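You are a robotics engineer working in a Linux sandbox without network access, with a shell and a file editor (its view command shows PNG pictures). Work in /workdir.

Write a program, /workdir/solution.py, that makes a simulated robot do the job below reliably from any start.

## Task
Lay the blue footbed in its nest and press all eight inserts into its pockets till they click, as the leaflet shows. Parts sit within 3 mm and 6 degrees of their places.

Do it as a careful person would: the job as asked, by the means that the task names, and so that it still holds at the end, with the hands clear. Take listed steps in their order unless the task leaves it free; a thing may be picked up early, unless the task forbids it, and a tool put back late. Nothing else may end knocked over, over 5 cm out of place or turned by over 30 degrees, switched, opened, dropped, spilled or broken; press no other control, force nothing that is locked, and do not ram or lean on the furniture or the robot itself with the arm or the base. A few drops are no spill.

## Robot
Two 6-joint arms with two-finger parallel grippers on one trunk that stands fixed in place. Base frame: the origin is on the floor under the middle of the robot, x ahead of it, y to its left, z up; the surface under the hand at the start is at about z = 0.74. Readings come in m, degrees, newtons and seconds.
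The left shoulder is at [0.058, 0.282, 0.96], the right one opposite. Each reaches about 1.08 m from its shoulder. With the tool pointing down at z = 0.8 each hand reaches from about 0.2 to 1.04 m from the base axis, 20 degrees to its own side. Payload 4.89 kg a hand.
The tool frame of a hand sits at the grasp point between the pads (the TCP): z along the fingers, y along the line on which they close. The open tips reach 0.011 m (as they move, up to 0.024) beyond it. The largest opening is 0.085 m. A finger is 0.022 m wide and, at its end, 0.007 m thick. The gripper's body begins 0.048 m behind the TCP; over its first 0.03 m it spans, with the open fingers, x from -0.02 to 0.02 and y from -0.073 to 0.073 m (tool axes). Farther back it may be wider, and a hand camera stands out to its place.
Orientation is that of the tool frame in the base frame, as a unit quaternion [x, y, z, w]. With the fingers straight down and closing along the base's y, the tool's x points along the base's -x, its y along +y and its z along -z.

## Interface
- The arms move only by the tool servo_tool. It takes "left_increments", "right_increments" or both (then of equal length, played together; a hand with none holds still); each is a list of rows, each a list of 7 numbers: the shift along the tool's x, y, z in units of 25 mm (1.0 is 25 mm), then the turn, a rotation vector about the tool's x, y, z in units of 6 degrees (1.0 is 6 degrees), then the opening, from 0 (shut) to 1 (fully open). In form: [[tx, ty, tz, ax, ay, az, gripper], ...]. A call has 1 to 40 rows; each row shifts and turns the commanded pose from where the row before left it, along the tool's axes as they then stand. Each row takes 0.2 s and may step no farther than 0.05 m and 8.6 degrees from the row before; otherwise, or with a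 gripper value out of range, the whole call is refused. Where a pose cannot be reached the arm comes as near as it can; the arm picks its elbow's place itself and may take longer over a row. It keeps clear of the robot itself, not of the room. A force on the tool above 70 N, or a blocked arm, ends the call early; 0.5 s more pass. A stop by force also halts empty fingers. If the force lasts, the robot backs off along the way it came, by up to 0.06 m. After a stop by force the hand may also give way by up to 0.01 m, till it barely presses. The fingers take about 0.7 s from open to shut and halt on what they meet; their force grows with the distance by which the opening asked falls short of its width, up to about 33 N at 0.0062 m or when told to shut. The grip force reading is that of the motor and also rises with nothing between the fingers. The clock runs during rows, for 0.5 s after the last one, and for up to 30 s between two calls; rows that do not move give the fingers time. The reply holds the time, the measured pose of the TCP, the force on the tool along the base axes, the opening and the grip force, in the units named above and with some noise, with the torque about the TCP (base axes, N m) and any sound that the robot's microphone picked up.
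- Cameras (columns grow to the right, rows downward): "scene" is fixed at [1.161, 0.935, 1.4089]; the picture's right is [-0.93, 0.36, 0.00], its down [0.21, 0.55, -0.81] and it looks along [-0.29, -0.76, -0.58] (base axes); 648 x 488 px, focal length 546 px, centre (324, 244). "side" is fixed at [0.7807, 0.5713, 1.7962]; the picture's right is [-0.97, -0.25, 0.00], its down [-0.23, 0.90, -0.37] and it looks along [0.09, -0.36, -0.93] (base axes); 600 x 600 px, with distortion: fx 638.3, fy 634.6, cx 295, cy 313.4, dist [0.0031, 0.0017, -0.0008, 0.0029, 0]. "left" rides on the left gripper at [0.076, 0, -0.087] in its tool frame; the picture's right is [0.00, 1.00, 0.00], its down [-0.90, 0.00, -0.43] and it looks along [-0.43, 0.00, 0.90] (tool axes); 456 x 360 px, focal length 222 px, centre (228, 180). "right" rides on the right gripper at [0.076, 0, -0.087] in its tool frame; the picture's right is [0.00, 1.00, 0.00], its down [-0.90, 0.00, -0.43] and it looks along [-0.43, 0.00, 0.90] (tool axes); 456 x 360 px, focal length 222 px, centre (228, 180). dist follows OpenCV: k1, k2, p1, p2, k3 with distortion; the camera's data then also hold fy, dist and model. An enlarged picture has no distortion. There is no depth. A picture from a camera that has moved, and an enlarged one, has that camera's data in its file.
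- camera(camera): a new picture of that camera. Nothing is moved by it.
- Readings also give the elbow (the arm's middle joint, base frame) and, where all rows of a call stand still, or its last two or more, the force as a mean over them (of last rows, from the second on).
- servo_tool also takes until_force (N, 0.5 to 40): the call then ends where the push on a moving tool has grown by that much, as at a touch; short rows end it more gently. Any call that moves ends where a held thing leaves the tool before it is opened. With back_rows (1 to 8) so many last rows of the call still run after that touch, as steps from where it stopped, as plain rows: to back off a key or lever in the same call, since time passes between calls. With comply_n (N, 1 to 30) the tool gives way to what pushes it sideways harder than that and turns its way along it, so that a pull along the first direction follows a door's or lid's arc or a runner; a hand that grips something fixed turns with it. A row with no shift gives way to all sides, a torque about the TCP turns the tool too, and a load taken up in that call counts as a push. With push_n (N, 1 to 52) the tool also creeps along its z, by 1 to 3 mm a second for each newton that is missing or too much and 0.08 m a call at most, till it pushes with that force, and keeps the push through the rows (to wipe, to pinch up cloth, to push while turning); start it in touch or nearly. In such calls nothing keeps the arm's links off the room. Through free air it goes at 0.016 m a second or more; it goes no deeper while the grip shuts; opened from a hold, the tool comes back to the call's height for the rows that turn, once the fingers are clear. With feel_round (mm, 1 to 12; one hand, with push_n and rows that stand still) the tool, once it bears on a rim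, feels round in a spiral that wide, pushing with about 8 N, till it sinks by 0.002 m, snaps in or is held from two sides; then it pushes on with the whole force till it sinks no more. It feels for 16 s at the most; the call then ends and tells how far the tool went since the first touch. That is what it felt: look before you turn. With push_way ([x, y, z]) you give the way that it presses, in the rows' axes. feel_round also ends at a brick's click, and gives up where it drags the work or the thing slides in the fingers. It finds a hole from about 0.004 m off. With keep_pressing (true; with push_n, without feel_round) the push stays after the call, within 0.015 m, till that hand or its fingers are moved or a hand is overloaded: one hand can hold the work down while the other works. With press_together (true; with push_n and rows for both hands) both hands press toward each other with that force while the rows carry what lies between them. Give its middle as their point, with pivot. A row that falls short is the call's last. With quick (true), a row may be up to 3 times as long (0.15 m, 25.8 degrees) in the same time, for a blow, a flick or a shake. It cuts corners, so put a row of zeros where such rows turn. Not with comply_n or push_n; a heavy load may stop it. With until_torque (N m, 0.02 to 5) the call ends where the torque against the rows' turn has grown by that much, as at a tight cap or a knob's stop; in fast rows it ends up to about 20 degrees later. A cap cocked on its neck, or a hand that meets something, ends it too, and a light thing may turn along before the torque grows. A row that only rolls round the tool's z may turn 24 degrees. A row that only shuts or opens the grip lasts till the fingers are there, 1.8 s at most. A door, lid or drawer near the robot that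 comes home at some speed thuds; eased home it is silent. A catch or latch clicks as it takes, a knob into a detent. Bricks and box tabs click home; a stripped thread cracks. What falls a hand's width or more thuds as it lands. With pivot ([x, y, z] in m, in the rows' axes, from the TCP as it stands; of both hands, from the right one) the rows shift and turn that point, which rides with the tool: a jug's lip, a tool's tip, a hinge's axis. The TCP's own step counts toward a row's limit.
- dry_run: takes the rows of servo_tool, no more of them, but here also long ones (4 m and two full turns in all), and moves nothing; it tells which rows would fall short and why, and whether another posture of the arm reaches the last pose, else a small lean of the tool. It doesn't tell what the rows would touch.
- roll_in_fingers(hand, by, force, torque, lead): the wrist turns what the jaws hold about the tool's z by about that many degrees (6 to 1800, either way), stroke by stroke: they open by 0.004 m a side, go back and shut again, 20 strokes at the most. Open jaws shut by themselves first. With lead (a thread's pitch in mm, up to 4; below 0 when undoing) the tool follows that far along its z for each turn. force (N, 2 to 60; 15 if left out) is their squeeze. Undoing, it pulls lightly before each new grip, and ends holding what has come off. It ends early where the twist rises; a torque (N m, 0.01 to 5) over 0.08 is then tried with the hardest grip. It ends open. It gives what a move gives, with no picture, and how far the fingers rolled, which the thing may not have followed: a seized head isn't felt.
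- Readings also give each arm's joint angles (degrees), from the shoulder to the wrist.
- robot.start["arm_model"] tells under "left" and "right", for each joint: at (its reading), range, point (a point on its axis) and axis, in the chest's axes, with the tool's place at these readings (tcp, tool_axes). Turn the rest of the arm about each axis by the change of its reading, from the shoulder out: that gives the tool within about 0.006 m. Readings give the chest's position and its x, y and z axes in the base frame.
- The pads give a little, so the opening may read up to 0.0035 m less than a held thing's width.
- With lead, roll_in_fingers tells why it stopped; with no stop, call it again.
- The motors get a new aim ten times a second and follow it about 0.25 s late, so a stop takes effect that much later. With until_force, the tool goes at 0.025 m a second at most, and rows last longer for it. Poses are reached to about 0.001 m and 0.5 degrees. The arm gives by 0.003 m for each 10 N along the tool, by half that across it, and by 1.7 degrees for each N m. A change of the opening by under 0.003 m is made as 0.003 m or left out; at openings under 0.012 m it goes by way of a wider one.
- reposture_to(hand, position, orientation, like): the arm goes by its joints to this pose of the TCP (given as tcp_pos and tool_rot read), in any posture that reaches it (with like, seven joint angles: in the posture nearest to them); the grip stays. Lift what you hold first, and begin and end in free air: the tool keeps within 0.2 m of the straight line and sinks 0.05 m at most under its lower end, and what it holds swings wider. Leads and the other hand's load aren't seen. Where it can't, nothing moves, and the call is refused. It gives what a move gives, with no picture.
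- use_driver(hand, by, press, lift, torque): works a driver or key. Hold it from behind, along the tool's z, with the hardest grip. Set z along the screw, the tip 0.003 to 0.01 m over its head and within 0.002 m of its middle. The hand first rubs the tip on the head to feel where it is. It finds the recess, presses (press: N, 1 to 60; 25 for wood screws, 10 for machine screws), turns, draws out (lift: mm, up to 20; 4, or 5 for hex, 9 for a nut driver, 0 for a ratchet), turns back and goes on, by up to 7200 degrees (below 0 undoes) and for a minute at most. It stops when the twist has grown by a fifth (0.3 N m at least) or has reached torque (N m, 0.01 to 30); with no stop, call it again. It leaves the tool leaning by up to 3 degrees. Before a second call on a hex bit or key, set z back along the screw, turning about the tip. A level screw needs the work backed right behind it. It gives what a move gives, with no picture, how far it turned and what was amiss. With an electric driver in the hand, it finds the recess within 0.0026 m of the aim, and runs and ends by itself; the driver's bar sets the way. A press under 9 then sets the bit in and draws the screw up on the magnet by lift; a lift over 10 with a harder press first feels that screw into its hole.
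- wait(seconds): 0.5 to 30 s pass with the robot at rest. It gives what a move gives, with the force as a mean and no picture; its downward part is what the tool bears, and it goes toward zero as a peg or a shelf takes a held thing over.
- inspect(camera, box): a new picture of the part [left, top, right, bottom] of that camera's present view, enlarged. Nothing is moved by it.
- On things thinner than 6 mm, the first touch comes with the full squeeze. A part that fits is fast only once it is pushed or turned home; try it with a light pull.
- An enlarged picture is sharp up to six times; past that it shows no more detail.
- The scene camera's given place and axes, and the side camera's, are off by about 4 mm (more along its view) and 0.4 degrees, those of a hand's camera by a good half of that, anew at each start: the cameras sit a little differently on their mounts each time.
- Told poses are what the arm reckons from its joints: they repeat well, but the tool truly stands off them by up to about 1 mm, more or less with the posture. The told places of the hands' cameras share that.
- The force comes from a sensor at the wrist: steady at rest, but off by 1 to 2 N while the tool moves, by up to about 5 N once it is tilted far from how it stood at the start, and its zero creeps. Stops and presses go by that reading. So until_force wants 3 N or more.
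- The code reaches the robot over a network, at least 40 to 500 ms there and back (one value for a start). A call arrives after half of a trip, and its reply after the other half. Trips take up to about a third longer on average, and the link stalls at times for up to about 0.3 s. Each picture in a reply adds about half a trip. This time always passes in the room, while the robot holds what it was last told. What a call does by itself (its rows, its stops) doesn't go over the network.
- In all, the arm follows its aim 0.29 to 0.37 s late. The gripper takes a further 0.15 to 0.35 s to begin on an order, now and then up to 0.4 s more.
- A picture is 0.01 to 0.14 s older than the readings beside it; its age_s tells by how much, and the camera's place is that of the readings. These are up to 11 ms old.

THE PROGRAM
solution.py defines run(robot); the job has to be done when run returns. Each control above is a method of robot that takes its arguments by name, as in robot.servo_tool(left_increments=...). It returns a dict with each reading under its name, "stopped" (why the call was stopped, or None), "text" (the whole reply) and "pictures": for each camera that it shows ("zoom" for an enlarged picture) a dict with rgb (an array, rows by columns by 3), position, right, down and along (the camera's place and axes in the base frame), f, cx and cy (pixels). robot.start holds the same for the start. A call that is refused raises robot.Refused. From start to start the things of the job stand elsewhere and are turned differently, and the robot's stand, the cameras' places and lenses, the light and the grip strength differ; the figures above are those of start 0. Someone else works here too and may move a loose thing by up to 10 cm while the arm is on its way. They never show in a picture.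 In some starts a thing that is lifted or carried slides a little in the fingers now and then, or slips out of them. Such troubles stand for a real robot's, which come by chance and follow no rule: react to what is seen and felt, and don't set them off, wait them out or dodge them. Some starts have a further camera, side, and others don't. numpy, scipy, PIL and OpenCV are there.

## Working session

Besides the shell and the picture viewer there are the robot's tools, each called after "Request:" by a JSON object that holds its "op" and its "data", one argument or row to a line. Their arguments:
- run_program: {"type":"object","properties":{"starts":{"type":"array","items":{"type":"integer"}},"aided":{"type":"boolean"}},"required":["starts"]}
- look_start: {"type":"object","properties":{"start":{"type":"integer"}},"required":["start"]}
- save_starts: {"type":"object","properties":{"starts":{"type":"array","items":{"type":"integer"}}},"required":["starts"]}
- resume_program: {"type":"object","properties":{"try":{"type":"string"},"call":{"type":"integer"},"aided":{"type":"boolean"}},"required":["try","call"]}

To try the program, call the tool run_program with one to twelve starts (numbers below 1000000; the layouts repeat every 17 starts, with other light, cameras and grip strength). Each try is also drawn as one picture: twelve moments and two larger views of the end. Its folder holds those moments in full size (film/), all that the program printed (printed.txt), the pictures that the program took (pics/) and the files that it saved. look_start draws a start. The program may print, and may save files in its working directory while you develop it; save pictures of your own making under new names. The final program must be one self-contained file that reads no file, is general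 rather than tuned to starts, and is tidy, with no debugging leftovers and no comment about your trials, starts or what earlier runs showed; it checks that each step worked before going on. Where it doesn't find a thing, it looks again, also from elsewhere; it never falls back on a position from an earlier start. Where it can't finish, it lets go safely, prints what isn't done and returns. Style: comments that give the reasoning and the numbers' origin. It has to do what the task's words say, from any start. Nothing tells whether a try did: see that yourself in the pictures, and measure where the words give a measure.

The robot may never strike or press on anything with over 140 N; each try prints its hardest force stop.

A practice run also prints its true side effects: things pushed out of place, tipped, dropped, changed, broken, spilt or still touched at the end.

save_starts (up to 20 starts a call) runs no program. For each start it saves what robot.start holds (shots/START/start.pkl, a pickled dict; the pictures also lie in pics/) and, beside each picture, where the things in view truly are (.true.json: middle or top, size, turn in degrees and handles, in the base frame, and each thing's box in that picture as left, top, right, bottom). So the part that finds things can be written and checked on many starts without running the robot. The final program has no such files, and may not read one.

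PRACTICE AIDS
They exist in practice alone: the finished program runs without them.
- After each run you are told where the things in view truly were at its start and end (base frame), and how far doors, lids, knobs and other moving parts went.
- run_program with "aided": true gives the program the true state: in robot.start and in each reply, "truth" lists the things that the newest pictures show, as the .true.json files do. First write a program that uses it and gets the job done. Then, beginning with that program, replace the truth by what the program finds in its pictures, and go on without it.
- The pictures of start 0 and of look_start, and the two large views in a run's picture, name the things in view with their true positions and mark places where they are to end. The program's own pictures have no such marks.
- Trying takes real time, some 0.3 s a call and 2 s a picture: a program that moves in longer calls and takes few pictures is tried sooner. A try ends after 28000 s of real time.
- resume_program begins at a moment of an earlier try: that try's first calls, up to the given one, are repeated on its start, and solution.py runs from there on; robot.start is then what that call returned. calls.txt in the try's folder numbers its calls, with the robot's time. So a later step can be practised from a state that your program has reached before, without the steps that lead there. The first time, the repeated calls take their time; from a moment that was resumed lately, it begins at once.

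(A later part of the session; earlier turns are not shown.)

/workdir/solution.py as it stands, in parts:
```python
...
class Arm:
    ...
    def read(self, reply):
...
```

Request:
{"op": "run_program", "data": {
  "starts": [253,254,255,256,257]
}}

```text
start 253: the program ran to its end; ended at 538 s after 259 calls; force stops 0; side effects: none; picture: runs/031_start253/film.png
truly, at the start (base frame, m): footbed nest middle [0.912, 0.313, 0.751], turned -134.0 degrees; blue footbed middle [1.118, 0.516, 0.76], turned -46.0 degrees; heel ring middle [0.665, 0.109, 0.752], turned -135.0 degrees; arch rib middle [0.657, 0.261, 0.744], turned -134.0 degrees; arch rib middle [0.622, 0.187, 0.75], turned 89.0 degrees; green ball cushion middle [0.79, -0.023, 0.751], turned -16.0 degrees; yellow ball cushion middle [0.798, 0.121, 0.752], turned -127.0 degrees; purple toe cushion middle [0.716, 0.058, 0.752], turned -130.0 degrees; pink toe cushion middle [0.866, 0.098, 0.751], turned -159.0 degrees; heel plug middle [0.698, 0.142, 0.754], turned 76.0 degrees; yellow cloth middle [0.621, -0.096, 0.756], its own corners [[0.586, -0.068, 0.759], [0.526, -0.165, 0.741], [0.622, -0.03, 0.751], [0.695, -0.07, 0.745]], 23% lying open; cushion board middle [0.73, 0.104, 0.744], turned -135.0 degrees
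truly, at the end (base frame, m): footbed nest middle [0.912, 0.313, 0.751], turned -134.0 degrees; blue footbed middle [0.912, 0.314, 0.756], turned -134.0 degrees; heel ring middle [0.987, 0.378, 0.76], turned -119.0 degrees; arch rib middle [0.932, 0.345, 0.76], turned -134.0 degrees; arch rib middle [0.945, 0.332, 0.76], turned 47.0 degrees; green ball cushion middle [0.897, 0.266, 0.76], turned -133.0 degrees; yellow ball cushion middle [0.86, 0.296, 0.76], turned -134.0 degrees; purple toe cushion middle [0.858, 0.225, 0.76], turned -134.0 degrees; pink toe cushion middle [0.827, 0.255, 0.76], turned -135.0 degrees; heel plug middle [0.987, 0.378, 0.761], turned 79.0 degrees; cushion board middle [0.73, 0.104, 0.744], turned -135.0 degrees; yellow cloth middle [0.621, -0.096, 0.756], its own corners [[0.586, -0.068, 0.759], [0.526, -0.165, 0.741], [0.622, -0.03, 0.751], [0.695, -0.07, 0.745]], 23% lying open
To press in the first arch rib: it isn't down in its pocket.
The footbed lies in its nest with all eight inserts clicked home.

start 254: the program ran to its end; ended at 743 s after 313 calls; force stops 0; side effects: none; picture: runs/031_start254/film.png
truly, at the start (base frame, m): footbed nest middle [0.897, 0.234, 0.751], turned -47.0 degrees; blue footbed middle [1.103, 0.36, 0.76], turned -32.0 degrees; heel ring middle [0.888, -0.038, 0.744], turned 61.0 degrees; arch rib middle [0.737, 0.096, 0.746], turned -40.0 degrees; arch rib middle [0.618, 0.033, 0.751], turned 156.0 degrees; green ball cushion middle [0.767, -0.134, 0.752], turned -127.0 degrees; yellow ball cushion middle [0.764, -0.037, 0.752], turned -114.0 degrees; purple toe cushion middle [0.716, -0.083, 0.752], turned -130.0 degrees; pink toe cushion middle [0.827, -0.074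, 0.752], turned -144.0 degrees; heel plug middle [0.741, 0.011, 0.754], turned 76.0 degrees; yellow cloth middle [0.621, -0.237, 0.756], its own corners [[0.586, -0.209, 0.759], [0.526, -0.306, 0.741], [0.622, -0.171, 0.751], [0.695, -0.212, 0.745]], 23% lying open; cushion board middle [0.73, -0.037, 0.744], turned -135.0 degrees
truly, at the end (base frame, m): footbed nest middle [0.897, 0.234, 0.751], turned -47.0 degrees; blue footbed middle [0.897, 0.234, 0.756], turned -47.0 degrees; heel ring middle [0.838, 0.313, 0.76], turned 89.0 degrees; arch rib middle [0.882, 0.268, 0.76], turned -47.0 degrees; arch rib middle [0.868, 0.255, 0.76], turned 133.0 degrees; green ball cushion middle [0.945, 0.217, 0.76], turned -47.0 degrees; yellow ball cushion middle [0.913, 0.182, 0.76], turned -46.0 degrees; purple toe cushion middle [0.984, 0.176, 0.76], turned -47.0 degrees; pink toe cushion middle [0.952, 0.146, 0.76], turned -46.0 degrees; heel plug middle [0.838, 0.313, 0.761], turned 97.0 degrees; cushion board middle [0.73, -0.038, 0.744], turned -135.0 degrees; yellow cloth middle [0.621, -0.237, 0.756], its own corners [[0.586, -0.209, 0.759], [0.526, -0.306, 0.741], [0.622, -0.171, 0.751], [0.695, -0.212, 0.745]], 23% lying open
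To lay the footbed in its nest: the move was cut short (stopped in row 6 (left hand): the held thing left the tool; the commanded pose is now the measured one).
To lay the footbed in its nest: the move was cut short (stopped in row 7 (left hand): the held thing left the tool; the commanded pose is now the measured one).
To press in the heel plug: it is no longer where it was seen.
To press in the purple toe cushion: the move was cut short (stopped in row 12 (left hand): the held thing left the tool; the commanded pose is now the measured one).
The footbed lies in its nest with all eight inserts clicked home.

start 255: the program ran to its end; ended at 597 s after 243 calls; force stops 0; side effects: none; picture: runs/031_start255/film.png
truly, at the start (base frame, m): footbed nest middle [0.911, 0.235, 0.751], turned 100.0 degrees; blue footbed middle [1.124, 0.406, 0.76], turned -48.0 degrees; heel ring middle [0.7, 0.003, 0.752], turned -135.0 degrees; arch rib middle [0.731, 0.082, 0.752], turned 53.0 degrees; arch rib middle [0.658, 0.043, 0.752], turned -138.0 degrees; green ball cushion middle [0.826, -0.107, 0.752], turned -70.0 degrees; yellow ball cushion middle [0.812, 0.013, 0.752], turned -141.0 degrees; purple toe cushion middle [0.751, -0.048, 0.752], turned -130.0 degrees; pink toe cushion middle [0.863, -0.038, 0.752], turned -144.0 degrees; heel plug middle [0.815, 0.09, 0.746], turned 1.0 degrees; yellow cloth middle [0.656, -0.202, 0.756], its own corners [[0.622, -0.174, 0.759], [0.561, -0.271, 0.741], [0.658, -0.136, 0.751], [0.731, -0.177, 0.745]], 23% lying open; cushion board middle [0.766, -0.002, 0.744], turned -135.0 degrees
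truly, at the end (base frame, m): footbed nest middle [0.911, 0.235, 0.751], turned 100.0 degrees; blue footbed middle [0.913, 0.235, 0.756], turned 100.0 degrees; heel ring middle [0.92, 0.136, 0.76], turned -124.0 degrees; arch rib middle [0.907, 0.197, 0.76], turned 100.0 degrees; arch rib middle [0.926, 0.2, 0.76], turned -80.0 degrees; green ball cushion middle [0.882, 0.275, 0.76], turned 100.0 degrees; yellow ball cushion middle [0.927, 0.287, 0.76], turned 101.0 degrees; purple toe cushion middle [0.871, 0.33, 0.76], turned 100.0 degrees; pink toe cushion middle [0.914, 0.338, 0.76], turned 101.0 degrees; heel plug middle [0.92, 0.136, 0.761], turned 11.0 degrees; cushion board middle [0.766, -0.002, 0.744], turned -135.0 degrees
The footbed lies in its nest with all eight inserts clicked home.

start 256: the program ran to its end; ended at 499 s after 241 calls; force stops 0; side effects: none; picture: runs/031_start256/film.png
truly, at the start (base frame, m): footbed nest middle [0.778, 0.281, 0.751], turned 140.0 degrees; blue footbed middle [1.079, 0.482, 0.76], turned -68.0 degrees; heel ring middle [0.646, 0.1, 0.752], turned -156.0 degrees; arch rib middle [0.644, 0.214, 0.75], turned 124.0 degrees; arch rib middle [0.588, 0.114, 0.752], turned -138.0 degrees; green ball cushion middle [0.733, -0.039, 0.752], turned -37.0 degrees; yellow ball cushion middle [0.744, 0.109, 0.752], turned 14.0 degrees; purple toe cushion middle [0.68, 0.023, 0.752], turned -130.0 degrees; pink toe cushion middle [0.818, 0.06, 0.752], turned 45.0 degrees; heel plug middle [0.779, 0.02, 0.754], turned -173.0 degrees; yellow cloth middle [0.585, -0.131, 0.756], its own corners [[0.551, -0.103, 0.759], [0.491, -0.2, 0.741], [0.587, -0.065, 0.751], [0.66, -0.106, 0.745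]], 23% lying open; cushion board middle [0.695, 0.069, 0.744], turned -135.0 degrees
truly, at the end (base frame, m): footbed nest middle [0.778, 0.281, 0.751], turned 140.0 degrees; blue footbed middle [0.779, 0.28, 0.756], turned 140.0 degrees; heel ring middle [0.847, 0.209, 0.76], turned -151.0 degrees; arch rib middle [0.799, 0.248, 0.76], turned 140.0 degrees; arch rib middle [0.811, 0.262, 0.76], turned -40.0 degrees; green ball cushion middle [0.73, 0.291, 0.76], turned 139.0 degrees; yellow ball cushion middle [0.757, 0.33, 0.76], turned 140.0 degrees; purple toe cushion middle [0.686, 0.328, 0.76], turned 140.0 degrees; pink toe cushion middle [0.715, 0.361, 0.76], turned 140.0 degrees; heel plug middle [0.847, 0.209, 0.761], turned -149.0 degrees; cushion board middle [0.695, 0.068, 0.744], turned -135.0 degrees; yellow cloth middle [0.585, -0.131, 0.756], its own corners [[0.551, -0.103, 0.759], [0.491, -0.2, 0.741], [0.587, -0.065, 0.751], [0.66, -0.106, 0.745]], 23% lying open
The footbed lies in its nest with all eight inserts clicked home.

start 257: the program ran to its end; ended at 602 s after 277 calls; force stops 0; side effects: none; picture: runs/031_start257/film.png
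truly, at the start (base frame, m): footbed nest middle [0.892, 0.221, 0.751], turned 166.0 degrees; blue footbed middle [1.107, 0.361, 0.76], turned -53.0 degrees; heel ring middle [0.864, -0.01, 0.744], turned -38.0 degrees; arch rib middle [0.664, 0.123, 0.744], turned -159.0 degrees; arch rib middle [0.612, 0.036, 0.75], turned -77.0 degrees; green ball cushion middle [0.819, -0.144, 0.75], turned -84.0 degrees; yellow ball cushion middle [0.8, -0.05, 0.752], turned -35.0 degrees; purple toe cushion middle [0.716, -0.083, 0.752], turned -130.0 degrees; pink toe cushion middle [0.731, 0.048, 0.752], turned -167.0 degrees; heel plug middle [0.893, -0.053, 0.746], turned -86.0 degrees; yellow cloth middle [0.621, -0.237, 0.756], its own corners [[0.586, -0.209, 0.759], [0.526, -0.306, 0.741], [0.622, -0.171, 0.751], [0.695, -0.212, 0.745]], 23% lying open; cushion board middle [0.73, -0.037, 0.744], turned -135.0 degrees
truly, at the end (base frame, m): footbed nest middle [0.892, 0.221, 0.751], turned 166.0 degrees; blue footbed middle [0.893, 0.22, 0.756], turned 166.0 degrees; heel ring middle [0.985, 0.186, 0.76], turned -83.0 degrees; arch rib middle [0.925, 0.2, 0.76], turned 166.0 degrees; arch rib middle [0.929, 0.219, 0.76], turned -14.0 degrees; green ball cushion middle [0.843, 0.209, 0.76], turned 166.0 degrees; yellow ball cushion middle [0.851, 0.256, 0.76], turned 166.0 degrees; purple toe cushion middle [0.788, 0.222, 0.76], turned 166.0 degrees; pink toe cushion middle [0.799, 0.265, 0.76], turned 166.0 degrees; heel plug middle [0.985, 0.186, 0.761], turned -68.0 degrees; cushion board middle [0.73, -0.037, 0.744], turned -135.0 degrees; yellow cloth middle [0.621, -0.237, 0.756], its own corners [[0.586, -0.209, 0.759], [0.526, -0.306, 0.741], [0.622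, -0.171, 0.751], [0.695, -0.212, 0.745]], 23% lying open
To lay the footbed in its nest: the move was cut short (stopped in row 17 (left hand): the held thing left the tool; the commanded pose is now the measured one).
To press in the green ball cushion: it has slid in the fingers.
The footbed lies in its nest with all eight inserts clicked home.
```

```bash
cd /workdir && python3 - <<'EOF'
import re
s=open('/tmp/chk.py').read()
new='''E={
253:[(912,313,-134),(912,314,-134),(987,378,0),(932,345,-134),(945,332,47),(897,266,-133),(860,296,-134),(858,225,-134),(827,255,-135),(987,378,0)],
254:[(897,234,-47),(897,234,-47),(838,313,0),(882,268,-47),(868,255,133),(945,217,-47),(913,182,-46),(984,176,-47),(952,146,-46),(838,313,0)],
255:[(911,235,100),(913,235,100),(920,136,0),(907,197,100),(926,200,-80),(882,275,100),(927,287,101),(871,330,100),(914,338,101),(920,136,0)],
256:[(778,281,140),(779,280,140),(847,209,0),(799,248,140),(811,262,-40),(730,291,139),(757,330,140),(686,328,140),(715,361,140),(847,209,0)],
257:[(892,221,166),(893,220,166),(985,186,0),(925,200,166),(929,219,-14),(843,209,166),(851,256,166),(788,222,166),(799,265,166),(985,186,0)],
}
parts='''
exec(re.sub(r'E=\{.*?\}\nparts=',lambda m:new,s,flags=re.S))
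EOF
rm -rf __pycache__
echo "drops total / starts:"; cat runs/03[01]_start*/printed.txt | grep -c -E "left the tool|slipped out"; grep -l -E "left the tool|slipped out" runs/03[01]_start*/printed.txt | wc -l
cat runs/03[01]_start*/printed.txt | grep -v "left the tool" | sed 's/^To [^:]*: //' | sort | uniq -c
cmp solution.py runs/031_start257/solution.py && cmp solution.py runs/030_start241/solution.py && echo same-file
```

```text
253 footbed 1.0 mm 0 deg | inserts worst 0.8 mm 1 deg
254 footbed 0.0 mm 0 deg | inserts worst 1.1 mm 1 deg
255 footbed 2.0 mm 0 deg | inserts worst 1.6 mm 1 deg
256 footbed 1.4 mm 0 deg | inserts worst 0.8 mm 1 deg
257 footbed 1.4 mm 0 deg | inserts worst 1.0 mm 0 deg
drops total / starts:
15
7
     17 The footbed lies in its nest with all eight inserts clicked home.
      2 it has slid in the fingers.
      3 it is no longer where it was seen.
      1 it isn't down in its pocket.
      1 the views of the nest don't agree.
same-file
```

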